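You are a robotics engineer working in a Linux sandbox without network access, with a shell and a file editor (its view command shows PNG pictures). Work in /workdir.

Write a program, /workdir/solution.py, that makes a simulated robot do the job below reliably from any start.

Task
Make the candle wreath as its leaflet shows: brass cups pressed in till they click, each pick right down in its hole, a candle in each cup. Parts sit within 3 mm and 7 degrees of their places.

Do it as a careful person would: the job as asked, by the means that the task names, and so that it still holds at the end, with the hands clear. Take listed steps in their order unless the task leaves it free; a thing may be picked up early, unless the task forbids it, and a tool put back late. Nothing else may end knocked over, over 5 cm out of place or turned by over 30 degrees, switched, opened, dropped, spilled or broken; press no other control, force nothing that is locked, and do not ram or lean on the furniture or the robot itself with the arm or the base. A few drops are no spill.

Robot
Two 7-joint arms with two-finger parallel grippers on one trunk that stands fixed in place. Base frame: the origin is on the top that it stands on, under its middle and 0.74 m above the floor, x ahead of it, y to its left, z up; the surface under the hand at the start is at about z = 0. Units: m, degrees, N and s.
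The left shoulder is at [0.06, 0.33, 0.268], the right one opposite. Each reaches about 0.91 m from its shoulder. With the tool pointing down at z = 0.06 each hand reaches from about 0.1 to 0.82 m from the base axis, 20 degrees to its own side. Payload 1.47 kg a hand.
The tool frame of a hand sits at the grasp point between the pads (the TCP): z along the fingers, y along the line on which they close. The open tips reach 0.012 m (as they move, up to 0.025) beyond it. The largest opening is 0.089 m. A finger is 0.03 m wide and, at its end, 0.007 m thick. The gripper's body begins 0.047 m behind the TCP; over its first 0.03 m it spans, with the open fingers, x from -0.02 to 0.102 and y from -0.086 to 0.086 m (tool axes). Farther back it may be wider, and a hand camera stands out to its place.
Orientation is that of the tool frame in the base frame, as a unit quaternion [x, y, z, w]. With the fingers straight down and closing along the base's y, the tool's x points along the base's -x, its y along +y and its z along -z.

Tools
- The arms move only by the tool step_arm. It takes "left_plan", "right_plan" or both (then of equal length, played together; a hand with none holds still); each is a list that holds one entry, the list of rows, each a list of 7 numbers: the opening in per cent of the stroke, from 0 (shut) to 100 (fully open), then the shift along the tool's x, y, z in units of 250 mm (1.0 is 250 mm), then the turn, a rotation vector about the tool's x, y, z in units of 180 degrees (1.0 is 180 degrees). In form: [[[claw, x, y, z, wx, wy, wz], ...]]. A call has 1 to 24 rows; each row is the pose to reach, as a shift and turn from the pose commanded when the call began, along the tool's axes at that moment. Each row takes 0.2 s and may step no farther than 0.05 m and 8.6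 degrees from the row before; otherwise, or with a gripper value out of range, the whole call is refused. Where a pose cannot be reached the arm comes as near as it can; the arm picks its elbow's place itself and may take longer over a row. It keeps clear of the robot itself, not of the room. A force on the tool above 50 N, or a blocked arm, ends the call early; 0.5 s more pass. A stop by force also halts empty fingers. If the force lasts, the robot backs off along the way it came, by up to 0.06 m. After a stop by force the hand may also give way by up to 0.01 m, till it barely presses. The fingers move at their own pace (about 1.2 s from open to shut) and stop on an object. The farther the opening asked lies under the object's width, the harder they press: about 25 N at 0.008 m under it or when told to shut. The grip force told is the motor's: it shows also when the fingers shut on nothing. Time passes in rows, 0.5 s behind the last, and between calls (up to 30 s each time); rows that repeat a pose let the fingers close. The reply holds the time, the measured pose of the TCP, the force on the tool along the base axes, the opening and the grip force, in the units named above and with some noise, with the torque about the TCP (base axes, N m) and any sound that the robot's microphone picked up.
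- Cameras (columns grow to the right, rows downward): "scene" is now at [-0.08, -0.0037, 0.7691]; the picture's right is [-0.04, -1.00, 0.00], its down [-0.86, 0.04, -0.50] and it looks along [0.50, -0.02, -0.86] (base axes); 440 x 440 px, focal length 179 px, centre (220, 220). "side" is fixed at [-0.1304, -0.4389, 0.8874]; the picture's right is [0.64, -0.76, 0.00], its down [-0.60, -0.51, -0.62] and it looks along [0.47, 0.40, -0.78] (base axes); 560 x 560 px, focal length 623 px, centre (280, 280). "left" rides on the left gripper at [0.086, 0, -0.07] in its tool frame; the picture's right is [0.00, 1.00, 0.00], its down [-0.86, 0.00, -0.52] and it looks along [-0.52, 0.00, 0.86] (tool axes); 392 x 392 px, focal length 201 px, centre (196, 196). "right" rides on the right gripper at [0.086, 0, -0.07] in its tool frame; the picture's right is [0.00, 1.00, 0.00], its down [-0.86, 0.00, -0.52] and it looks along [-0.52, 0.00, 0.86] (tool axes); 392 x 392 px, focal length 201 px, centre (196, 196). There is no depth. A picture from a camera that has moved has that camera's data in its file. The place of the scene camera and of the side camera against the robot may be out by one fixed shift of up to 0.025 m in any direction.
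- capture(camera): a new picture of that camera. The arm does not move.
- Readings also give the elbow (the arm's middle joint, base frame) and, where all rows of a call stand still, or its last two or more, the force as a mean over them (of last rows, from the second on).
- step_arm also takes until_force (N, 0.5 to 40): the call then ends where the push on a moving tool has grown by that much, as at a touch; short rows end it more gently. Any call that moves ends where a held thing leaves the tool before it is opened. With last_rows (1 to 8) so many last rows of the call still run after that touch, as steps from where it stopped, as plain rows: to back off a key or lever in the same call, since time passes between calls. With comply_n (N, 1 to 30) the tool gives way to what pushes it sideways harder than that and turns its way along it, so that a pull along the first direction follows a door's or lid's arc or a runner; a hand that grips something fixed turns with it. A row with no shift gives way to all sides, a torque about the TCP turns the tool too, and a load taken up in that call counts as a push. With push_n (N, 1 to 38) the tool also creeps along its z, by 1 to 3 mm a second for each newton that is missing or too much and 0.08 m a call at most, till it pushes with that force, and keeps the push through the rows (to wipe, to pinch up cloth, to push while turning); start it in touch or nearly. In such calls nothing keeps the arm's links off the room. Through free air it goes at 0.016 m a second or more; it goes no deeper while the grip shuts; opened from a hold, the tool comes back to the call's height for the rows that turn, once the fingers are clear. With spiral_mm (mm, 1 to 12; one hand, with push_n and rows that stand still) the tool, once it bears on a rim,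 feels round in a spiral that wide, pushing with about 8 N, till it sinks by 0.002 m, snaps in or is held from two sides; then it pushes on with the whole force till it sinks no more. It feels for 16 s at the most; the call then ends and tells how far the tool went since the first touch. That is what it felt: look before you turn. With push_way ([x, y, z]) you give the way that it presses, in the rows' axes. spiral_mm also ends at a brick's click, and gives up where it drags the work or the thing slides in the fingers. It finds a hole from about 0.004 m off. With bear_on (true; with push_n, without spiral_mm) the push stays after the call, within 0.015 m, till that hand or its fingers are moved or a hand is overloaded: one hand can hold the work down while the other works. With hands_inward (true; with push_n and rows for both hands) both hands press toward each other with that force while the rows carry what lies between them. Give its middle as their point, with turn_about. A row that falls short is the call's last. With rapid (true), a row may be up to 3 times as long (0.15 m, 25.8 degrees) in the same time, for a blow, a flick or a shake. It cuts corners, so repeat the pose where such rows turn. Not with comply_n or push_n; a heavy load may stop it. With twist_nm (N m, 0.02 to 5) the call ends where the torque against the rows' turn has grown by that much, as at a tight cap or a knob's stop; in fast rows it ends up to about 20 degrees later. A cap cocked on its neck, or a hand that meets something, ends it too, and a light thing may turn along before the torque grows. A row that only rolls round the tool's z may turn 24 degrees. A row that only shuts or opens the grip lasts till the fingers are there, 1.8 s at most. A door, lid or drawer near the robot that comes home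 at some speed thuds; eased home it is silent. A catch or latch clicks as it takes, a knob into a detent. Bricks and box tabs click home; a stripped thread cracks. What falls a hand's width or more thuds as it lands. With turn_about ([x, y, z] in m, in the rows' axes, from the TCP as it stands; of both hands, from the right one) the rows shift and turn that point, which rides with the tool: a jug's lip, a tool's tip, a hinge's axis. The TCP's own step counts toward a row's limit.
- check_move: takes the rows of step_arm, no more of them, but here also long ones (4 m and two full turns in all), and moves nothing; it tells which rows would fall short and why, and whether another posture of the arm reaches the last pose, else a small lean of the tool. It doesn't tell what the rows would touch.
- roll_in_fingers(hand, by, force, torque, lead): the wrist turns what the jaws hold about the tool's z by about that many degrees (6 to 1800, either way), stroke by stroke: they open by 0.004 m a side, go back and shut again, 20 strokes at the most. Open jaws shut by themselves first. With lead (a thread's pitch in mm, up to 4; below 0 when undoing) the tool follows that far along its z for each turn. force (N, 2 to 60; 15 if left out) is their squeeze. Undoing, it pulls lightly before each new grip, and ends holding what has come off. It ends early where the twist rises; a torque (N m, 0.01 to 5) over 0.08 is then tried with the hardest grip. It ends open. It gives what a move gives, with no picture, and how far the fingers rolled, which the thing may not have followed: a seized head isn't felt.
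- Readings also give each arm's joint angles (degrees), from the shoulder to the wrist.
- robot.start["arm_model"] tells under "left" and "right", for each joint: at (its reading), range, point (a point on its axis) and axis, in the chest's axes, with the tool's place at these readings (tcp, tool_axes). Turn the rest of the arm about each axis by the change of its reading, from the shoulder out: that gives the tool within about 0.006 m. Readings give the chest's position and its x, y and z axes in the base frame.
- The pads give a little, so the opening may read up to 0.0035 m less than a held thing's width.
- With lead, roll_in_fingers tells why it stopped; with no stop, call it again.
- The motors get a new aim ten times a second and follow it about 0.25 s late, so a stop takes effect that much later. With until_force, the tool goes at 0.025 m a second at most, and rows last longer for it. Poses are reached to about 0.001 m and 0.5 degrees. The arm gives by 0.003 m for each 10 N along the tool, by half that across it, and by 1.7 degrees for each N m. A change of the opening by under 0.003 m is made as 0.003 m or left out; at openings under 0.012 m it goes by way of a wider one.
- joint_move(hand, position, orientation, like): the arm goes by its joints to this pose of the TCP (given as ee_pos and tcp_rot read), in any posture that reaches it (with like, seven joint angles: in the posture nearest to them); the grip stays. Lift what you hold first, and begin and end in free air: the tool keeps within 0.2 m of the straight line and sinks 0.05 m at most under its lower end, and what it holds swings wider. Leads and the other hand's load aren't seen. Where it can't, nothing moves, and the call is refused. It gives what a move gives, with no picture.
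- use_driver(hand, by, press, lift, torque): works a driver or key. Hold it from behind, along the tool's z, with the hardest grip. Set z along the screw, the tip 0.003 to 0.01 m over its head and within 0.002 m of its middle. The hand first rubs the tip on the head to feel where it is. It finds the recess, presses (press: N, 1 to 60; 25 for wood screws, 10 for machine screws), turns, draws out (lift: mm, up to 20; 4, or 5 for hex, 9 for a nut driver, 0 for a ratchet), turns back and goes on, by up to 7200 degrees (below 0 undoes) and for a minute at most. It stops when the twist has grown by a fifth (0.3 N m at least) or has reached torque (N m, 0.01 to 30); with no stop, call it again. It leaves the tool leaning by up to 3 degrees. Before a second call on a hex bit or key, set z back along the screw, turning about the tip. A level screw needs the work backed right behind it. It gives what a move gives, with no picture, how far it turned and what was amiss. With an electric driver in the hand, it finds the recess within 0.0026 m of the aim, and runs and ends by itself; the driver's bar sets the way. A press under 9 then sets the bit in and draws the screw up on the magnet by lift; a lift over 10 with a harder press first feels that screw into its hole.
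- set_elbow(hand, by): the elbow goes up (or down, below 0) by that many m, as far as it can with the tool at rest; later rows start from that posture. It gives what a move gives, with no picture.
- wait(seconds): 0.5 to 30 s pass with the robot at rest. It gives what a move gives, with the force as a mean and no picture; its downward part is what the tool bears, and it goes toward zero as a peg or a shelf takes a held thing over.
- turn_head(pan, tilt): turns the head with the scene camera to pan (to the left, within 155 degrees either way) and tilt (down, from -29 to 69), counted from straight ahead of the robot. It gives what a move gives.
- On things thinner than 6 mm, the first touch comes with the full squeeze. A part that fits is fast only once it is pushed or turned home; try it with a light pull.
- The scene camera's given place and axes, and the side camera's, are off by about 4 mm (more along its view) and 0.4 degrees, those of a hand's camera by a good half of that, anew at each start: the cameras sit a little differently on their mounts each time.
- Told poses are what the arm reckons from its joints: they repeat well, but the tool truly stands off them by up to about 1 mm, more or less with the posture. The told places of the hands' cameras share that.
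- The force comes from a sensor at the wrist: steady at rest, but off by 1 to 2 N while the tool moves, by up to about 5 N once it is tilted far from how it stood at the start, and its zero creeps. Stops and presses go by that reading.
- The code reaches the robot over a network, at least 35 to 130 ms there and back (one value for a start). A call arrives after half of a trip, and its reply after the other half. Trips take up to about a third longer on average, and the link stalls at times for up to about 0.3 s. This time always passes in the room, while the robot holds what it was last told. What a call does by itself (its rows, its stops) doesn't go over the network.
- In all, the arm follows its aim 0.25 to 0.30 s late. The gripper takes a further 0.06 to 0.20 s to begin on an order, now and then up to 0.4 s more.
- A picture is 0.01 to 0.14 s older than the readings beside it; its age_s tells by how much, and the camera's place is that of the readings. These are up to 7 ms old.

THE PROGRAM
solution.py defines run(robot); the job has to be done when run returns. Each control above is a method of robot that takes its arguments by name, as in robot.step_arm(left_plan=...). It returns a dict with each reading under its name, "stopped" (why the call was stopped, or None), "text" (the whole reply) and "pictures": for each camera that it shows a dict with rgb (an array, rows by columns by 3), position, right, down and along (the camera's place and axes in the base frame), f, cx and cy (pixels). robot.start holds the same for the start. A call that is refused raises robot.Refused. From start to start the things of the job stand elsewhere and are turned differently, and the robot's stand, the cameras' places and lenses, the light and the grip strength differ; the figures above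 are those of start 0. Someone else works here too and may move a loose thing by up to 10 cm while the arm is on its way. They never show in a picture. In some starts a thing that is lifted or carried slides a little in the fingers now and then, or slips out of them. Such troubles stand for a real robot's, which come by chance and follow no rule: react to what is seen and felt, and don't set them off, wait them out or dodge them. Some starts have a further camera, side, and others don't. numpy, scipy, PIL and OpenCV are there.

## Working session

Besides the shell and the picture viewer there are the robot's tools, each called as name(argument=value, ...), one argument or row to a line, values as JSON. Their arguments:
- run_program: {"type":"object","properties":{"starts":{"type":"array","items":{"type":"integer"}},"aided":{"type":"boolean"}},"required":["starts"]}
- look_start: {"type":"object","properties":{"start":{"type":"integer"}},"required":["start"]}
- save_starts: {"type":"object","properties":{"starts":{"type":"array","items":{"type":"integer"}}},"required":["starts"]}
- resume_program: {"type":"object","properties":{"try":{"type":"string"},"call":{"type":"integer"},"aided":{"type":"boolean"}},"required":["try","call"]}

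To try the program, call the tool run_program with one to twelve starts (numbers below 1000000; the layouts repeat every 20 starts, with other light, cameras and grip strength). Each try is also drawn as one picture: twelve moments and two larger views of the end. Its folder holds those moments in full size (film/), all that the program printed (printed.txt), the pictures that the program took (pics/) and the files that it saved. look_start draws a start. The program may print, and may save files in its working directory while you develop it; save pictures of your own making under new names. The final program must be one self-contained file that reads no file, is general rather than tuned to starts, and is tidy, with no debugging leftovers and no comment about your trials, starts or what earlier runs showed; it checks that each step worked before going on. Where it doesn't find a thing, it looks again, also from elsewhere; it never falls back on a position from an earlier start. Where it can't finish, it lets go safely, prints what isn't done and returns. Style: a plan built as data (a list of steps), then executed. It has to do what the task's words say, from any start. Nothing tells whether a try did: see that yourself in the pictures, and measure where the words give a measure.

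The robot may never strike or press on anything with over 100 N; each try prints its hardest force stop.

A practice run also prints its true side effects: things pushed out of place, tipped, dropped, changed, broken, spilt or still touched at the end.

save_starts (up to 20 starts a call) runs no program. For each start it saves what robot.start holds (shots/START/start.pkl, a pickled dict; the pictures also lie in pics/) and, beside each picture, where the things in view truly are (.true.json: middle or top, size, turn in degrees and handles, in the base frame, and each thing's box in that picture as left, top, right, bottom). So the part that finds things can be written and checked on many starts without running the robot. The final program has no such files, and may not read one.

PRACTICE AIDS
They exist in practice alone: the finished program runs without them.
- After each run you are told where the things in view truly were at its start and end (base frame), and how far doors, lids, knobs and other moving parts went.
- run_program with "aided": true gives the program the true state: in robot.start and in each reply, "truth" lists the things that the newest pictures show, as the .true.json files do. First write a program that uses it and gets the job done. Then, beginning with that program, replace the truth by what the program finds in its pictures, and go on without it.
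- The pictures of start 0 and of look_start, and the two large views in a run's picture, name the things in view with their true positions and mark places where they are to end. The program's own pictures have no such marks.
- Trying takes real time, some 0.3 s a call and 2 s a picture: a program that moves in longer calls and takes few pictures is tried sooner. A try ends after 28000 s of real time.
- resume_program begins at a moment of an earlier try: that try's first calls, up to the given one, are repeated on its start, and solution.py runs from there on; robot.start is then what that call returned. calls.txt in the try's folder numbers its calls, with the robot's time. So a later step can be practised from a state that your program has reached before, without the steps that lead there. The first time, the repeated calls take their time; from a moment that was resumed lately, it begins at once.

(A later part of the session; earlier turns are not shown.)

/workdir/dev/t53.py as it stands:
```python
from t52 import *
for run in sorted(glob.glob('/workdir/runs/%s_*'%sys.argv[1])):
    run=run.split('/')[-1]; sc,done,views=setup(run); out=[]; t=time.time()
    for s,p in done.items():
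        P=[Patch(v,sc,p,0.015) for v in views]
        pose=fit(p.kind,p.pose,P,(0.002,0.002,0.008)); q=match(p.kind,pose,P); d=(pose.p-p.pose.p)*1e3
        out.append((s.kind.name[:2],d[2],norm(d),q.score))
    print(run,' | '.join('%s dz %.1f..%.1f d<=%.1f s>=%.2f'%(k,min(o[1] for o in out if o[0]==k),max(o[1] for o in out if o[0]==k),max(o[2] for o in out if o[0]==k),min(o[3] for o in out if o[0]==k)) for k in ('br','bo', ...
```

run_program(
  starts=[60,61,63,65,68,70,71,72,74,77,78,79],
)

```text
start 60: the program ran to its end; ended at 796 s after 396 calls; force stops 0; side effects: none; picture: runs/019_start60/film.png
truly, at the start (base frame, m): red candle middle [0.435, -0.295, 0.055], turned -90.0 degrees; boxwood pick middle [0.225, -0.295, 0.045], turned -90.0 degrees; sunflower pick middle [0.365, -0.225, 0.039], turned -90.0 degrees; eucalyptus pick middle [0.295, -0.295, 0.045], turned -90.0 degrees; red candle middle [0.435, -0.225, 0.055], turned -90.0 degrees; boxwood pick middle [0.225, -0.225, 0.045], turned -90.0 degrees; check pompom pick middle [0.365, -0.295, 0.045], turned -90.0 degrees; eucalyptus pick middle [0.295, -0.225, 0.045], turned -90.0 degrees; red candle middle [0.435, 0.265, 0.055], turned -90.0 degrees; boxwood pick middle [0.225, 0.265, 0.045], turned -90.0 degrees; sunflower pick middle [0.365, 0.195, 0.039], turned -90.0 degrees; eucalyptus pick middle [0.295, 0.265, 0.045], turned -90.0 degrees; red candle middle [0.435, 0.195, 0.055], turned -90.0 degrees; boxwood pick middle [0.225, 0.195, 0.045], turned -90.0 degrees; check pompom pick middle [0.365, 0.265, 0.045], turned -90.0 degrees; eucalyptus pick middle [0.295, 0.195, 0.045], turned -90.0 degrees
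truly, at the end (base frame, m): red candle middle [0.408, -0.093, 0.085], turned -90.0 degrees; boxwood pick middle [0.432, -0.058, 0.049], turned -36.0 degrees; sunflower pick middle [0.441, -0.015, 0.043], turned -7.0 degrees; eucalyptus pick middle [0.372, -0.117, 0.049], turned -61.0 degrees; red candle middle [0.252, -0.092, 0.085], turned -90.0 degrees; boxwood pick middle [0.287, -0.117, 0.049], turned -105.0 degrees; check pompom pick middle [0.329, -0.126, 0.049], turned -90.0 degrees; eucalyptus pick middle [0.227, -0.057, 0.049], turned -120.0 degrees; red candle middle [0.252, 0.064, 0.085], turned -90.0 degrees; boxwood pick middle [0.228, 0.028, 0.049], turned -52.0 degrees; sunflower pick middle [0.219, -0.015, 0.043], turned -8.0 degrees; eucalyptus pick middle [0.288, 0.088, 0.049], turned -60.0 degrees; red candle middle [0.409, 0.064, 0.085], turned -90.0 degrees; boxwood pick middle [0.372, 0.088, 0.049], turned -98.0 degrees; check pompom pick middle [0.33, 0.096, 0.049], turned -172.0 degrees; eucalyptus pick middle [0.432, 0.028, 0.049], turned -120.0 degrees

start 61: the program ran to its end; ended at 1150 s after 586 calls; force stops 0; side effects: none; picture: runs/019_start61/film.png
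truly, at the start (base frame, m): red candle middle [0.485, -0.245, 0.055], turned -90.0 degrees; boxwood pick middle [0.275, -0.245, 0.045], turned -90.0 degrees; sunflower pick middle [0.45, -0.132, 0.021], turned 129.0 degrees; eucalyptus pick middle [0.345, -0.245, 0.045], turned -90.0 degrees; red candle middle [0.485, -0.175, 0.055], turned -90.0 degrees; boxwood pick middle [0.275, -0.175, 0.045], turned -90.0 degrees; check pompom pick middle [0.415, -0.245, 0.045], turned -90.0 degrees; eucalyptus pick middle [0.345, -0.175, 0.045], turned -90.0 degrees; red candle middle [0.485, 0.315, 0.055], turned -90.0 degrees; boxwood pick middle [0.275, 0.315, 0.045], turned -90.0 degrees; sunflower pick middle [0.415, 0.245, 0.039], turned -90.0 degrees; eucalyptus pick middle [0.345, 0.315, 0.045], turned -90.0 degrees; red candle middle [0.485, 0.245, 0.055], turned -90.0 degrees; boxwood pick middle [0.275, 0.245, 0.045], turned -90.0 degrees; check pompom pick middle [0.415, 0.315, 0.045], turned -90.0 degrees; eucalyptus pick middle [0.345, 0.245, 0.045], turned -90.0 degrees
truly, at the end (base frame, m): red candle middle [0.459, -0.042, 0.085], turned -90.0 degrees; boxwood pick middle [0.482, -0.006, 0.049], turned -59.0 degrees; sunflower pick middle [0.269, 0.035, 0.043], turned -92.0 degrees; eucalyptus pick middle [0.423, -0.066, 0.049], turned -61.0 degrees; red candle middle [0.302, -0.042, 0.085], turned -90.0 degrees; boxwood pick middle [0.338, -0.066, 0.049], turned -98.0 degrees; check pompom pick middle [0.38, -0.075, 0.049], turned -90.0 degrees; eucalyptus pick middle [0.278, -0.007, 0.049], turned -120.0 degrees; red candle middle [0.301, 0.114, 0.085], turned -90.0 degrees; boxwood pick middle [0.277, 0.079, 0.049], turned -51.0 degrees; sunflower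 pick middle [0.49, 0.037, 0.043], turned -2.0 degrees; eucalyptus pick middle [0.337, 0.139, 0.049], turned -60.0 degrees; red candle middle [0.458, 0.115, 0.085], turned -90.0 degrees; boxwood pick middle [0.421, 0.139, 0.049], turned -97.0 degrees; check pompom pick middle [0.379, 0.147, 0.049], turned -90.0 degrees; eucalyptus pick middle [0.482, 0.08, 0.049], turned -120.0 degrees
Setback: the brass cup doesn't sit right.

start 63: the program ran to its end; ended at 822 s after 416 calls; force stops 0; side effects: none; picture: runs/019_start63/film.png
truly, at the start (base frame, m): red candle middle [0.435, -0.345, 0.055], turned -90.0 degrees; boxwood pick middle [0.225, -0.345, 0.045], turned -90.0 degrees; sunflower pick middle [0.365, -0.275, 0.039], turned -90.0 degrees; eucalyptus pick middle [0.295, -0.345, 0.045], turned -90.0 degrees; red candle middle [0.435, -0.275, 0.055], turned -90.0 degrees; boxwood pick middle [0.225, -0.275, 0.045], turned -90.0 degrees; check pompom pick middle [0.365, -0.345, 0.045], turned -90.0 degrees; eucalyptus pick middle [0.295, -0.275, 0.045], turned -90.0 degrees; red candle middle [0.435, 0.215, 0.055], turned -90.0 degrees; boxwood pick middle [0.225, 0.215, 0.045], turned -90.0 degrees; sunflower pick middle [0.365, 0.145, 0.039], turned -90.0 degrees; eucalyptus pick middle [0.295, 0.215, 0.045], turned -90.0 degrees; red candle middle [0.435, 0.145, 0.055], turned -90.0 degrees; boxwood pick middle [0.225, 0.145, 0.045], turned -90.0 degrees; check pompom pick middle [0.365, 0.215, 0.045], turned -90.0 degrees; eucalyptus pick middle [0.295, 0.145, 0.045], turned -90.0 degrees
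truly, at the end (base frame, m): red candle middle [0.41, -0.143, 0.085], turned -90.0 degrees; boxwood pick middle [0.433, -0.107, 0.049], turned -37.0 degrees; sunflower pick middle [0.442, -0.065, 0.043], turned -14.0 degrees; eucalyptus pick middle [0.373, -0.167, 0.049], turned -71.0 degrees; red candle middle [0.252, -0.143, 0.085], turned -135.0 degrees; boxwood pick middle [0.288, -0.167, 0.049], turned -105.0 degrees; check pompom pick middle [0.33, -0.175, 0.049], turned -90.0 degrees; eucalyptus pick middle [0.228, -0.107, 0.049], turned -120.0 degrees; red candle middle [0.252, 0.014, 0.085], turned -90.0 degrees; boxwood pick middle [0.228, -0.022, 0.049], turned -44.0 degrees; sunflower pick middle [0.22, -0.064, 0.043], turned -8.0 degrees; eucalyptus pick middle [0.288, 0.039, 0.049], turned -61.0 degrees; red candle middle [0.409, 0.014, 0.085], turned -90.0 degrees; boxwood pick middle [0.373, 0.038, 0.049], turned -97.0 degrees; check pompom pick middle [0.33, 0.047, 0.049], turned -164.0 degrees; eucalyptus pick middle [0.433, -0.021, 0.049], turned -120.0 degrees

start 65: the program ran to its end; ended at 753 s after 372 calls; force stops 0; side effects: none; picture: runs/019_start65/film.png
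truly, at the start (base frame, m): red candle middle [0.435, -0.395, 0.055], turned -90.0 degrees; boxwood pick middle [0.225, -0.395, 0.045], turned -90.0 degrees; sunflower pick middle [0.365, -0.325, 0.039], turned -90.0 degrees; eucalyptus pick middle [0.295, -0.395, 0.045], turned -90.0 degrees; red candle middle [0.435, -0.325, 0.055], turned -90.0 degrees; boxwood pick middle [0.225, -0.325, 0.045], turned -90.0 degrees; check pompom pick middle [0.365, -0.395, 0.045], turned -90.0 degrees; eucalyptus pick middle [0.295, -0.325, 0.045], turned -90.0 degrees; red candle middle [0.435, 0.165, 0.055], turned -90.0 degrees; boxwood pick middle [0.225, 0.165, 0.045], turned -90.0 degrees; sunflower pick middle [0.365, 0.095, 0.039], turned -90.0 degrees; eucalyptus pick middle [0.295, 0.165, 0.045], turned -90.0 degrees; red candle middle [0.435, 0.095, 0.055], turned -90.0 degrees; boxwood pick middle [0.225, 0.095, 0.045], turned -90.0 degrees; check pompom pick middle [0.365, 0.165, 0.045], turned -90.0 degrees; eucalyptus pick middle [0.295, 0.095, 0.045], turned -90.0 degrees
truly, at the end (base frame, m): red candle middle [0.409, -0.193, 0.085], turned -90.0 degrees; boxwood pick middle [0.433, -0.158, 0.049], turned -37.0 degrees; sunflower pick middle [0.219, -0.114, 0.043], turned -180.0 degrees; eucalyptus pick middle [0.372, -0.217, 0.049], turned -142.0 degrees; red candle middle [0.251, -0.193, 0.085], turned -90.0 degrees; boxwood pick middle [0.288, -0.217, 0.049], turned -105.0 degrees; check pompom pick middle [0.329, -0.225, 0.049], turned -90.0 degrees; eucalyptus pick middle [0.228, -0.156, 0.049], turned 8.0 degrees; red candle middle [0.252, -0.036, 0.085], turned -90.0 degrees; boxwood pick middle [0.227, -0.072, 0.049], turned -51.0 degrees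; sunflower pick middle [0.441, -0.115, 0.043], turned -8.0 degrees; eucalyptus pick middle [0.287, -0.012, 0.049], turned -61.0 degrees; red candle middle [0.409, -0.036, 0.085], turned -90.0 degrees; boxwood pick middle [0.372, -0.013, 0.049], turned -97.0 degrees; check pompom pick middle [0.33, -0.004, 0.049], turned -90.0 degrees; eucalyptus pick middle [0.433, -0.073, 0.049], turned -120.0 degrees

start 68: the program ran to its end; ended at 886 s after 443 calls; force stops 0; side effects: none; picture: runs/019_start68/film.png
truly, at the start (base frame, m): red candle middle [0.435, -0.295, 0.055], turned -90.0 degrees; boxwood pick middle [0.225, -0.295, 0.045], turned -90.0 degrees; sunflower pick middle [0.408, -0.178, 0.021], turned 113.0 degrees; eucalyptus pick middle [0.295, -0.295, 0.045], turned -90.0 degrees; red candle middle [0.435, -0.225, 0.055], turned -90.0 degrees; boxwood pick middle [0.225, -0.225, 0.045], turned -90.0 degrees; check pompom pick middle [0.365, -0.295, 0.045], turned -90.0 degrees; eucalyptus pick middle [0.295, -0.225, 0.045], turned -90.0 degrees; red candle middle [0.435, 0.265, 0.055], turned -90.0 degrees; boxwood pick middle [0.225, 0.265, 0.045], turned -90.0 degrees; sunflower pick middle [0.365, 0.195, 0.039], turned -90.0 degrees; eucalyptus pick middle [0.295, 0.265, 0.045], turned -90.0 degrees; red candle middle [0.435, 0.195, 0.055], turned -90.0 degrees; boxwood pick middle [0.225, 0.195, 0.045], turned -90.0 degrees; check pompom pick middle [0.365, 0.265, 0.045], turned -90.0 degrees; eucalyptus pick middle [0.295, 0.195, 0.045], turned -90.0 degrees
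truly, at the end (base frame, m): red candle middle [0.408, -0.092, 0.085], turned -90.0 degrees; boxwood pick middle [0.432, -0.057, 0.049], turned -36.0 degrees; sunflower pick middle [0.218, -0.014, 0.043], turned -12.0 degrees; eucalyptus pick middle [0.372, -0.116, 0.049], turned -60.0 degrees; red candle middle [0.251, -0.092, 0.085], turned -90.0 degrees; boxwood pick middle [0.287, -0.116, 0.049], turned -105.0 degrees; check pompom pick middle [0.329, -0.124, 0.049], turned -90.0 degrees; eucalyptus pick middle [0.227, -0.055, 0.049], turned -120.0 degrees; red candle middle [0.251, 0.065, 0.085], turned -90.0 degrees; boxwood pick middle [0.227, 0.029, 0.049], turned -52.0 degrees; sunflower pick middle [0.44, -0.013, 0.043], turned -8.0 degrees; eucalyptus pick middle [0.287, 0.089, 0.049], turned -61.0 degrees; red candle middle [0.408, 0.065, 0.085], turned -90.0 degrees; boxwood pick middle [0.372, 0.089, 0.049], turned -98.0 degrees; check pompom pick middle [0.329, 0.097, 0.049], turned -90.0 degrees; eucalyptus pick middle [0.432, 0.029, 0.049], turned -120.0 degrees

start 70: the program ran to its end; ended at 701 s after 350 calls; force stops 0; side effects: none; picture: runs/019_start70/film.png
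truly, at the start (base frame, m): red candle middle [0.435, -0.295, 0.055], turned -90.0 degrees; boxwood pick middle [0.225, -0.295, 0.045], turned -90.0 degrees; sunflower pick middle [0.365, -0.225, 0.039], turned -90.0 degrees; eucalyptus pick middle [0.295, -0.295, 0.045], turned -90.0 degrees; red candle middle [0.435, -0.225, 0.055], turned -90.0 degrees; boxwood pick middle [0.225, -0.225, 0.045], turned -90.0 degrees; check pompom pick middle [0.365, -0.295, 0.045], turned -90.0 degrees; eucalyptus pick middle [0.295, -0.225, 0.045], turned -90.0 degrees; red candle middle [0.435, 0.265, 0.055], turned -90.0 degrees; boxwood pick middle [0.225, 0.265, 0.045], turned -90.0 degrees; sunflower pick middle [0.365, 0.195, 0.039], turned -90.0 degrees; eucalyptus pick middle [0.295, 0.265, 0.045], turned -90.0 degrees; red candle middle [0.435, 0.195, 0.055], turned -90.0 degrees; boxwood pick middle [0.225, 0.195, 0.045], turned -90.0 degrees; check pompom pick middle [0.365, 0.265, 0.045], turned -90.0 degrees; eucalyptus pick middle [0.295, 0.195, 0.045], turned -90.0 degrees
truly, at the end (base frame, m): red candle middle [0.409, -0.093, 0.085], turned -90.0 degrees; boxwood pick middle [0.432, -0.057, 0.049], turned -37.0 degrees; sunflower pick middle [0.441, -0.015, 0.043], turned -8.0 degrees; eucalyptus pick middle [0.373, -0.117, 0.049], turned -60.0 degrees; red candle middle [0.252, -0.093, 0.085], turned -90.0 degrees; boxwood pick middle [0.288, -0.118, 0.049], turned -105.0 degrees; check pompom pick middle [0.33, -0.126, 0.049], turned -90.0 degrees; eucalyptus pick middle [0.228, -0.057, 0.049], turned -120.0 degrees; red candle middle [0.252, 0.064, 0.085], turned -90.0 degrees; boxwood pick middle [0.228, 0.028, 0.049], turned -44.0 degrees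; sunflower pick middle [0.219, -0.014, 0.043], turned -172.0 degrees; eucalyptus pick middle [0.288, 0.088, 0.049], turned -61.0 degrees; red candle middle [0.409, 0.064, 0.085], turned -90.0 degrees; boxwood pick middle [0.373, 0.088, 0.049], turned -97.0 degrees; check pompom pick middle [0.331, 0.097, 0.049], turned -8.0 degrees; eucalyptus pick middle [0.432, 0.028, 0.049], turned -119.0 degrees

start 71: the program ran to its end; ended at 839 s after 428 calls; force stops 0; side effects: none; picture: runs/019_start71/film.png
truly, at the start (base frame, m): red candle middle [0.435, -0.195, 0.055], turned -90.0 degrees; boxwood pick middle [0.225, -0.195, 0.045], turned -90.0 degrees; sunflower pick middle [0.365, -0.125, 0.039], turned -90.0 degrees; eucalyptus pick middle [0.295, -0.195, 0.045], turned -90.0 degrees; red candle middle [0.435, -0.125, 0.055], turned -90.0 degrees; boxwood pick middle [0.225, -0.125, 0.045], turned -90.0 degrees; check pompom pick middle [0.365, -0.195, 0.045], turned -90.0 degrees; eucalyptus pick middle [0.295, -0.125, 0.045], turned -90.0 degrees; red candle middle [0.435, 0.365, 0.055], turned -90.0 degrees; boxwood pick middle [0.225, 0.365, 0.045], turned -90.0 degrees; sunflower pick middle [0.365, 0.295, 0.039], turned -90.0 degrees; eucalyptus pick middle [0.295, 0.365, 0.045], turned -90.0 degrees; red candle middle [0.435, 0.295, 0.055], turned -90.0 degrees; boxwood pick middle [0.225, 0.295, 0.045], turned -90.0 degrees; check pompom pick middle [0.365, 0.365, 0.045], turned -90.0 degrees; eucalyptus pick middle [0.295, 0.295, 0.045], turned -90.0 degrees
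truly, at the end (base frame, m): red candle middle [0.409, 0.006, 0.085], turned -90.0 degrees; boxwood pick middle [0.432, 0.042, 0.049], turned -35.0 degrees; sunflower pick middle [0.441, 0.085, 0.043], turned -173.0 degrees; eucalyptus pick middle [0.373, -0.018, 0.049], turned -61.0 degrees; red candle middle [0.251, 0.007, 0.085], turned -90.0 degrees; boxwood pick middle [0.287, -0.017, 0.049], turned -98.0 degrees; check pompom pick middle [0.33, -0.026, 0.049], turned -90.0 degrees; eucalyptus pick middle [0.227, 0.042, 0.049], turned -120.0 degrees; red candle middle [0.252, 0.163, 0.085], turned -90.0 degrees; boxwood pick middle [0.227, 0.128, 0.049], turned -51.0 degrees; sunflower pick middle [0.219, 0.085, 0.043], turned -7.0 degrees; eucalyptus pick middle [0.288, 0.187, 0.049], turned -60.0 degrees; red candle middle [0.409, 0.164, 0.085], turned -90.0 degrees; boxwood pick middle [0.373, 0.188, 0.049], turned -98.0 degrees; check pompom pick middle [0.329, 0.196, 0.049], turned -163.0 degrees; eucalyptus pick middle [0.432, 0.128, 0.049], turned -128.0 degrees
Setback: the brass cup left the fingers.
Setback: the fingers met something on their way to the brass cup.

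start 72: the program ran to its end; ended at 845 s after 438 calls; force stops 0; side effects: none; picture: runs/019_start72/film.png
truly, at the start (base frame, m): red candle middle [0.485, -0.195, 0.055], turned -90.0 degrees; boxwood pick middle [0.275, -0.195, 0.045], turned -90.0 degrees; sunflower pick middle [0.415, -0.125, 0.039], turned -90.0 degrees; eucalyptus pick middle [0.345, -0.195, 0.045], turned -90.0 degrees; red candle middle [0.485, -0.125, 0.055], turned -90.0 degrees; boxwood pick middle [0.275, -0.125, 0.045], turned -90.0 degrees; check pompom pick middle [0.415, -0.195, 0.045], turned -90.0 degrees; eucalyptus pick middle [0.345, -0.125, 0.045], turned -90.0 degrees; red candle middle [0.485, 0.365, 0.055], turned -90.0 degrees; boxwood pick middle [0.275, 0.365, 0.045], turned -90.0 degrees; sunflower pick middle [0.415, 0.295, 0.039], turned -90.0 degrees; eucalyptus pick middle [0.345, 0.365, 0.045], turned -90.0 degrees; red candle middle [0.485, 0.295, 0.055], turned -90.0 degrees; boxwood pick middle [0.275, 0.295, 0.045], turned -90.0 degrees; check pompom pick middle [0.415, 0.365, 0.045], turned -90.0 degrees; eucalyptus pick middle [0.345, 0.295, 0.045], turned -90.0 degrees
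truly, at the end (base frame, m): red candle middle [0.459, 0.007, 0.085], turned -90.0 degrees; boxwood pick middle [0.482, 0.043, 0.049], turned -44.0 degrees; sunflower pick middle [0.269, 0.084, 0.043], turned -8.0 degrees; eucalyptus pick middle [0.423, -0.018, 0.049], turned -60.0 degrees; red candle middle [0.302, 0.006, 0.085], turned -90.0 degrees; boxwood pick middle [0.338, -0.018, 0.049], turned -97.0 degrees; check pompom pick middle [0.38, -0.026, 0.049], turned -90.0 degrees; eucalyptus pick middle [0.278, 0.042, 0.049], turned -120.0 degrees; red candle middle [0.302, 0.163, 0.085], turned -90.0 degrees; boxwood pick middle [0.277, 0.127, 0.049], turned -44.0 degrees; sunflower pick middle [0.491, 0.086, 0.043], turned -172.0 degrees; eucalyptus pick middle [0.337, 0.187, 0.049], turned -61.0 degrees; red candle middle [0.458, 0.164, 0.085], turned -97.0 degrees; boxwood pick middle [0.422, 0.188, 0.049], turned -97.0 degrees; check pompom pick middle [0.379, 0.196, 0.049], turned -90.0 degrees; eucalyptus pick middle [0.483, 0.128, 0.049], turned -120.0 degrees
Setback: the brass cup doesn't sit right.

start 74: the program ran to its end; ended at 817 s after 416 calls; force stops 0; side effects: none; picture: runs/019_start74/film.png
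truly, at the start (base frame, m): red candle middle [0.485, -0.245, 0.055], turned -90.0 degrees; boxwood pick middle [0.275, -0.245, 0.045], turned -90.0 degrees; sunflower pick middle [0.415, -0.175, 0.039], turned -90.0 degrees; eucalyptus pick middle [0.345, -0.245, 0.045], turned -90.0 degrees; red candle middle [0.485, -0.175, 0.055], turned -90.0 degrees; boxwood pick middle [0.275, -0.175, 0.045], turned -90.0 degrees; check pompom pick middle [0.415, -0.245, 0.045], turned -90.0 degrees; eucalyptus pick middle [0.345, -0.175, 0.045], turned -90.0 degrees; red candle middle [0.485, 0.315, 0.055], turned -90.0 degrees; boxwood pick middle [0.275, 0.315, 0.045], turned -90.0 degrees; sunflower pick middle [0.415, 0.245, 0.039], turned -90.0 degrees; eucalyptus pick middle [0.345, 0.315, 0.045], turned -90.0 degrees; red candle middle [0.485, 0.245, 0.055], turned -90.0 degrees; boxwood pick middle [0.275, 0.245, 0.045], turned -90.0 degrees; check pompom pick middle [0.415, 0.315, 0.045], turned -90.0 degrees; eucalyptus pick middle [0.345, 0.245, 0.045], turned -90.0 degrees
truly, at the end (base frame, m): red candle middle [0.459, -0.043, 0.085], turned -90.0 degrees; boxwood pick middle [0.483, -0.007, 0.049], turned -45.0 degrees; sunflower pick middle [0.269, 0.035, 0.043], turned -8.0 degrees; eucalyptus pick middle [0.423, -0.067, 0.049], turned -44.0 degrees; red candle middle [0.302, -0.043, 0.085], turned -90.0 degrees; boxwood pick middle [0.338, -0.067, 0.049], turned -97.0 degrees; check pompom pick middle [0.38, -0.075, 0.049], turned -91.0 degrees; eucalyptus pick middle [0.278, -0.007, 0.049], turned -108.0 degrees; red candle middle [0.302, 0.114, 0.085], turned -90.0 degrees; boxwood pick middle [0.278, 0.078, 0.049], turned -51.0 degrees; sunflower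 pick middle [0.491, 0.036, 0.043], turned -1.0 degrees; eucalyptus pick middle [0.338, 0.138, 0.049], turned -45.0 degrees; red candle middle [0.458, 0.115, 0.085], turned -90.0 degrees; boxwood pick middle [0.423, 0.138, 0.049], turned -89.0 degrees; check pompom pick middle [0.379, 0.146, 0.049], turned -90.0 degrees; eucalyptus pick middle [0.482, 0.078, 0.049], turned -120.0 degrees
Setback: the brass cup doesn't sit right.

start 77: the program ran to its end; ended at 806 s after 404 calls; force stops 0; side effects: none; picture: runs/019_start77/film.png
truly, at the start (base frame, m): red candle middle [0.485, -0.245, 0.055], turned -90.0 degrees; boxwood pick middle [0.275, -0.245, 0.045], turned -90.0 degrees; sunflower pick middle [0.415, -0.175, 0.039], turned -90.0 degrees; eucalyptus pick middle [0.345, -0.245, 0.045], turned -90.0 degrees; red candle middle [0.485, -0.175, 0.055], turned -90.0 degrees; boxwood pick middle [0.275, -0.175, 0.045], turned -90.0 degrees; check pompom pick middle [0.415, -0.245, 0.045], turned -90.0 degrees; eucalyptus pick middle [0.345, -0.175, 0.045], turned -90.0 degrees; red candle middle [0.485, 0.315, 0.055], turned -90.0 degrees; boxwood pick middle [0.275, 0.315, 0.045], turned -90.0 degrees; sunflower pick middle [0.415, 0.245, 0.039], turned -90.0 degrees; eucalyptus pick middle [0.345, 0.315, 0.045], turned -90.0 degrees; red candle middle [0.485, 0.245, 0.055], turned -90.0 degrees; boxwood pick middle [0.275, 0.245, 0.045], turned -90.0 degrees; check pompom pick middle [0.415, 0.315, 0.045], turned -90.0 degrees; eucalyptus pick middle [0.345, 0.245, 0.045], turned -90.0 degrees
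truly, at the end (base frame, m): red candle middle [0.459, -0.042, 0.085], turned -90.0 degrees; boxwood pick middle [0.483, -0.007, 0.049], turned -44.0 degrees; sunflower pick middle [0.27, 0.035, 0.043], turned 0.0 degrees; eucalyptus pick middle [0.423, -0.067, 0.049], turned -61.0 degrees; red candle middle [0.302, -0.043, 0.085], turned -90.0 degrees; boxwood pick middle [0.338, -0.067, 0.049], turned -97.0 degrees; check pompom pick middle [0.38, -0.075, 0.049], turned -90.0 degrees; eucalyptus pick middle [0.278, -0.007, 0.049], turned -120.0 degrees; red candle middle [0.302, 0.114, 0.085], turned -90.0 degrees; boxwood pick middle [0.278, 0.077, 0.049], turned -128.0 degrees; sunflower pick middle [0.491, 0.035, 0.043], turned -8.0 degrees; eucalyptus pick middle [0.337, 0.138, 0.049], turned -61.0 degrees; red candle middle [0.459, 0.114, 0.085], turned -90.0 degrees; boxwood pick middle [0.423, 0.138, 0.049], turned -81.0 degrees; check pompom pick middle [0.38, 0.146, 0.049], turned -90.0 degrees; eucalyptus pick middle [0.482, 0.078, 0.049], turned -120.0 degrees

start 78: the program ran to its end; ended at 781 s after 408 calls; force stops 0; side effects: none; picture: runs/019_start78/film.png
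truly, at the start (base frame, m): red candle middle [0.485, -0.195, 0.055], turned -90.0 degrees; boxwood pick middle [0.275, -0.195, 0.045], turned -90.0 degrees; sunflower pick middle [0.415, -0.125, 0.039], turned -90.0 degrees; eucalyptus pick middle [0.345, -0.195, 0.045], turned -90.0 degrees; red candle middle [0.485, -0.125, 0.055], turned -90.0 degrees; boxwood pick middle [0.275, -0.125, 0.045], turned -90.0 degrees; check pompom pick middle [0.415, -0.195, 0.045], turned -90.0 degrees; eucalyptus pick middle [0.345, -0.125, 0.045], turned -90.0 degrees; red candle middle [0.485, 0.365, 0.055], turned -90.0 degrees; boxwood pick middle [0.275, 0.365, 0.045], turned -90.0 degrees; sunflower pick middle [0.415, 0.295, 0.039], turned -90.0 degrees; eucalyptus pick middle [0.345, 0.365, 0.045], turned -90.0 degrees; red candle middle [0.485, 0.295, 0.055], turned -90.0 degrees; boxwood pick middle [0.268, 0.231, 0.024], turned 84.0 degrees; check pompom pick middle [0.415, 0.365, 0.045], turned -90.0 degrees; eucalyptus pick middle [0.345, 0.295, 0.045], turned -90.0 degrees
truly, at the end (base frame, m): red candle middle [0.459, 0.007, 0.085], turned -90.0 degrees; boxwood pick middle [0.337, -0.017, 0.049], turned -126.0 degrees; sunflower pick middle [0.269, 0.085, 0.043], turned 0.0 degrees; eucalyptus pick middle [0.422, -0.017, 0.049], turned -61.0 degrees; red candle middle [0.301, 0.007, 0.085], turned -102.0 degrees; boxwood pick middle [0.278, 0.127, 0.049], turned -75.0 degrees; check pompom pick middle [0.38, -0.026, 0.049], turned -90.0 degrees; eucalyptus pick middle [0.277, 0.043, 0.049], turned -120.0 degrees; red candle middle [0.302, 0.164, 0.085], turned -80.0 degrees; boxwood pick middle [0.422, 0.188, 0.049], turned -97.0 degrees; sunflower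 pick middle [0.491, 0.085, 0.043], turned -7.0 degrees; eucalyptus pick middle [0.338, 0.188, 0.049], turned -128.0 degrees; red candle middle [0.459, 0.164, 0.085], turned -90.0 degrees; boxwood pick middle [0.483, 0.042, 0.049], turned -128.0 degrees; check pompom pick middle [0.379, 0.196, 0.049], turned -90.0 degrees; eucalyptus pick middle [0.483, 0.128, 0.049], turned -42.0 degrees
Setback: the fingers met something on their way to the brass cup.

start 79: the program ran to its end; ended at 910 s after 446 calls; force stops 0; side effects: none; picture: runs/019_start79/film.png
truly, at the start (base frame, m): red candle middle [0.485, -0.345, 0.055], turned -90.0 degrees; boxwood pick middle [0.275, -0.345, 0.045], turned -90.0 degrees; sunflower pick middle [0.415, -0.275, 0.039], turned -90.0 degrees; eucalyptus pick middle [0.345, -0.345, 0.045], turned -90.0 degrees; red candle middle [0.485, -0.275, 0.055], turned -90.0 degrees; boxwood pick middle [0.275, -0.275, 0.045], turned -90.0 degrees; check pompom pick middle [0.415, -0.345, 0.045], turned -90.0 degrees; eucalyptus pick middle [0.345, -0.275, 0.045], turned -90.0 degrees; red candle middle [0.485, 0.215, 0.055], turned -90.0 degrees; boxwood pick middle [0.275, 0.215, 0.045], turned -90.0 degrees; sunflower pick middle [0.415, 0.145, 0.039], turned -90.0 degrees; eucalyptus pick middle [0.345, 0.215, 0.045], turned -90.0 degrees; red candle middle [0.485, 0.145, 0.055], turned -90.0 degrees; boxwood pick middle [0.275, 0.145, 0.045], turned -90.0 degrees; check pompom pick middle [0.415, 0.215, 0.045], turned -90.0 degrees; eucalyptus pick middle [0.345, 0.145, 0.045], turned -90.0 degrees
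truly, at the end (base frame, m): red candle middle [0.458, -0.143, 0.085], turned -90.0 degrees; boxwood pick middle [0.482, -0.107, 0.049], turned -44.0 degrees; sunflower pick middle [0.268, -0.064, 0.043], turned -7.0 degrees; eucalyptus pick middle [0.421, -0.167, 0.049], turned -61.0 degrees; red candle middle [0.3, -0.142, 0.085], turned -90.0 degrees; boxwood pick middle [0.336, -0.167, 0.049], turned -105.0 degrees; check pompom pick middle [0.379, -0.175, 0.049], turned -90.0 degrees; eucalyptus pick middle [0.277, -0.106, 0.049], turned -120.0 degrees; red candle middle [0.301, 0.014, 0.085], turned -90.0 degrees; boxwood pick middle [0.277, -0.021, 0.049], turned -44.0 degrees; sunflower pick middle [0.49, -0.065, 0.043], turned -7.0 degrees; eucalyptus pick middle [0.337, 0.038, 0.049], turned -44.0 degrees; red candle middle [0.458, 0.014, 0.085], turned -90.0 degrees; boxwood pick middle [0.422, 0.038, 0.049], turned -98.0 degrees; check pompom pick middle [0.379, 0.046, 0.049], turned -90.0 degrees; eucalyptus pick middle [0.482, -0.023, 0.049], turned -121.0 degrees
```

```bash
cd /workdir; export OMP_NUM_THREADS=1; ls runs/019_start71 runs/019_start71/film; cat runs/019_*/printed.txt; python dev/t53.py 019
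```

```text
runs/019_start71:
calls.txt
film
film.png
pics
printed.txt
solution.py

runs/019_start71/film:
00_0s.png
01_41s.png
02_69s.png
03_107s.png
04_152s.png
05_194s.png
06_270s.png
07_338s.png
08_472s.png
09_652s.png
10_724s.png
11_839s.png
Setback: the brass cup doesn't sit right.
Setback: the brass cup left the fingers.
Setback: the fingers met something on their way to the brass cup.
Setback: the brass cup doesn't sit right.
Setback: the brass cup doesn't sit right.
Setback: the fingers met something on their way to the brass cup.
019_start60 br dz 1.3..2.2 d<=2.2 s>=0.90 | bo dz -0.5..0.3 d<=1.6 s>=0.94 | eu dz -0.6..0.9 d<=1.9 s>=0.88 | su dz 0.3..0.5 d<=1.1 s>=0.88 | po dz -0.3..0.0 d<=1.3 s>=0.85 | ca dz 0.3..1.1 d<=1.5 s>=0.85
019_start61 br dz 0.6..2.1 d<=2.2 s>=0.88 | bo dz -0.7..0.5 d<=1.2 s>=0.94 | eu dz -0.8..0.6 d<=1.6 s>=0.88 | su dz 0.1..0.6 d<=1.5 s>=0.89 | po dz -0.2..0.2 d<=0.9 s>=0.83 | ca dz 0.3..1.3 d<=1.6 s>=0.86
019_start63 br dz 1.5..2.3 d<=2.4 s>=0.90 | bo dz -0.2..0.7 d<=0.8 s>=0.94 | eu dz 0.1..0.8 d<=1.3 s>=0.88 | su dz 0.5..0.8 d<=0.9 s>=0.89 | po dz -0.2..0.4 d<=1.0 s>=0.83 | ca dz 0.6..1.5 d<=1.6 s>=0.86
019_start65 br dz 0.6..2.7 d<=2.9 s>=0.82 | bo dz -0.8..0.3 d<=1.4 s>=0.93 | eu dz -0.9..0.9 d<=2.1 s>=0.91 | su dz 0.4..0.7 d<=1.4 s>=0.87 | po dz -0.4..0.4 d<=1.3 s>=0.84 | ca dz 0.9..2.1 d<=2.3 s>=0.83
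019_start68 br dz 1.0..2.3 d<=2.5 s>=0.87 | bo dz -0.2..0.4 d<=1.3 s>=0.94 | eu dz -0.5..0.8 d<=1.4 s>=0.89 | su dz 0.4..0.6 d<=0.9 s>=0.87 | po dz -0.0..0.1 d<=1.1 s>=0.83 | ca dz 0.8..1.4 d<=1.6 s>=0.85
019_start70 br dz 1.3..2.0 d<=2.1 s>=0.89 | bo dz -0.4..0.2 d<=1.3 s>=0.94 | eu dz -0.3..0.4 d<=1.4 s>=0.90 | su dz -0.5..-0.2 d<=1.4 s>=0.87 | po dz -0.8..-0.0 d<=1.0 s>=0.85 | ca dz 0.5..1.5 d<=1.8 s>=0.86
019_start71 br dz 0.4..2.0 d<=2.0 s>=0.82 | bo dz -0.6..-0.2 d<=1.0 s>=0.93 | eu dz -1.6..0.3 d<=2.3 s>=0.89 | su dz -1.2..-0.7 d<=1.8 s>=0.88 | po dz -0.9..-0.8 d<=1.5 s>=0.84 | ca dz 0.3..2.6 d<=2.7 s>=0.85
019_start72 br dz 1.2..2.9 d<=3.1 s>=0.87 | bo dz -0.2..0.6 d<=2.0 s>=0.94 | eu dz -0.5..0.9 d<=2.3 s>=0.90 | su dz 0.5..0.6 d<=1.4 s>=0.88 | po dz 0.1..0.3 d<=1.6 s>=0.83 | ca dz 0.8..1.6 d<=2.1 s>=0.85
019_start74 br dz 0.0..2.1 d<=2.2 s>=0.86 | bo dz -1.2..-0.1 d<=1.3 s>=0.93 | eu dz -2.0..0.8 d<=2.7 s>=0.89 | su dz -1.0..-1.0 d<=1.5 s>=0.88 | po dz -0.8..-0.7 d<=1.5 s>=0.82 | ca dz 0.1..1.7 d<=1.9 s>=0.86
019_start77 br dz 0.7..2.5 d<=2.7 s>=0.82 | bo dz -0.9..0.0 d<=1.4 s>=0.93 | eu dz -1.3..0.5 d<=2.1 s>=0.89 | su dz -0.5..0.0 d<=1.4 s>=0.88 | po dz -0.3..-0.3 d<=1.7 s>=0.86 | ca dz 0.7..2.0 d<=2.8 s>=0.84
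019_start78 br dz 0.5..2.4 d<=2.5 s>=0.87 | bo dz -0.9..0.3 d<=1.0 s>=0.94 | eu dz -1.4..0.2 d<=2.4 s>=0.89 | su dz -0.8..-0.6 d<=1.6 s>=0.89 | po dz -0.8..-0.2 d<=1.2 s>=0.83 | ca dz 0.4..1.6 d<=2.0 s>=0.85
019_start79 br dz 1.1..2.1 d<=2.4 s>=0.87 | bo dz -0.4..0.3 d<=1.5 s>=0.94 | eu dz -0.4..0.3 d<=1.4 s>=0.89 | su dz 0.3..0.6 d<=1.2 s>=0.88 | po dz -0.1..0.1 d<=1.0 s>=0.85 | ca dz 0.4..1.5 d<=1.7 s>=0.86
```

View /workdir/runs/019_start71/film.png

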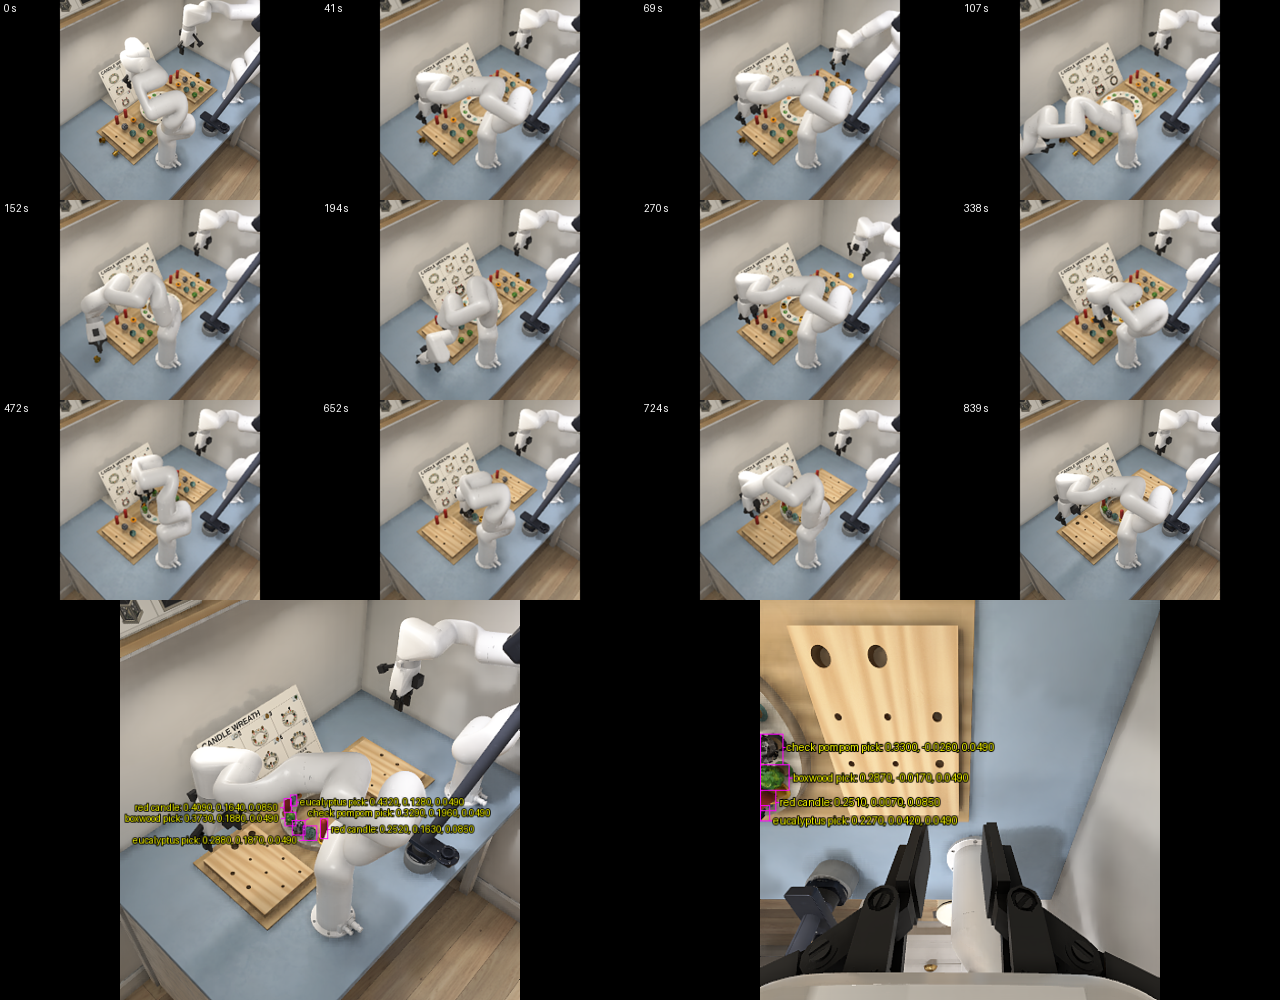

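```bash
cd /workdir; cat > dev/endm.py <<'EOF'
import cv2,glob,sys,numpy as np
ims=[]
for run in sorted(glob.glob('/workdir/runs/%s_*'%sys.argv[1])):
    f=sorted(glob.glob(run+'/pics/*_left.png'))[-3]
    im=cv2.imread(f)[30:330,46:346]; im=cv2.resize(im,(400,400),interpolation=cv2.INTER_CUBIC)
    cv2.putText(im,run.split('_')[-1],(4,16),0,0.55,(0,0,255),2); ims.append(im)
ims+= [ims[0]*0]*(-len(ims)%4)
cv2.imwrite('/workdir/v/end_%s.png'%sys.argv[1],np.vstack([np.hstack(ims[i:i+4]) for i in range(0,len(ims),4)]))
EOF
python dev/endm.py 019; grep -c . runs/019_start71/calls.txt; head -5 runs/019_start71/calls.txt; grep -il snap runs/019_*/calls.txt
```

```text
428
1 3.3 s joint_move
2 5.3 s joint_move
3 7.7 s joint_move
4 9.9 s joint_move
5 12.2 s joint_move
```

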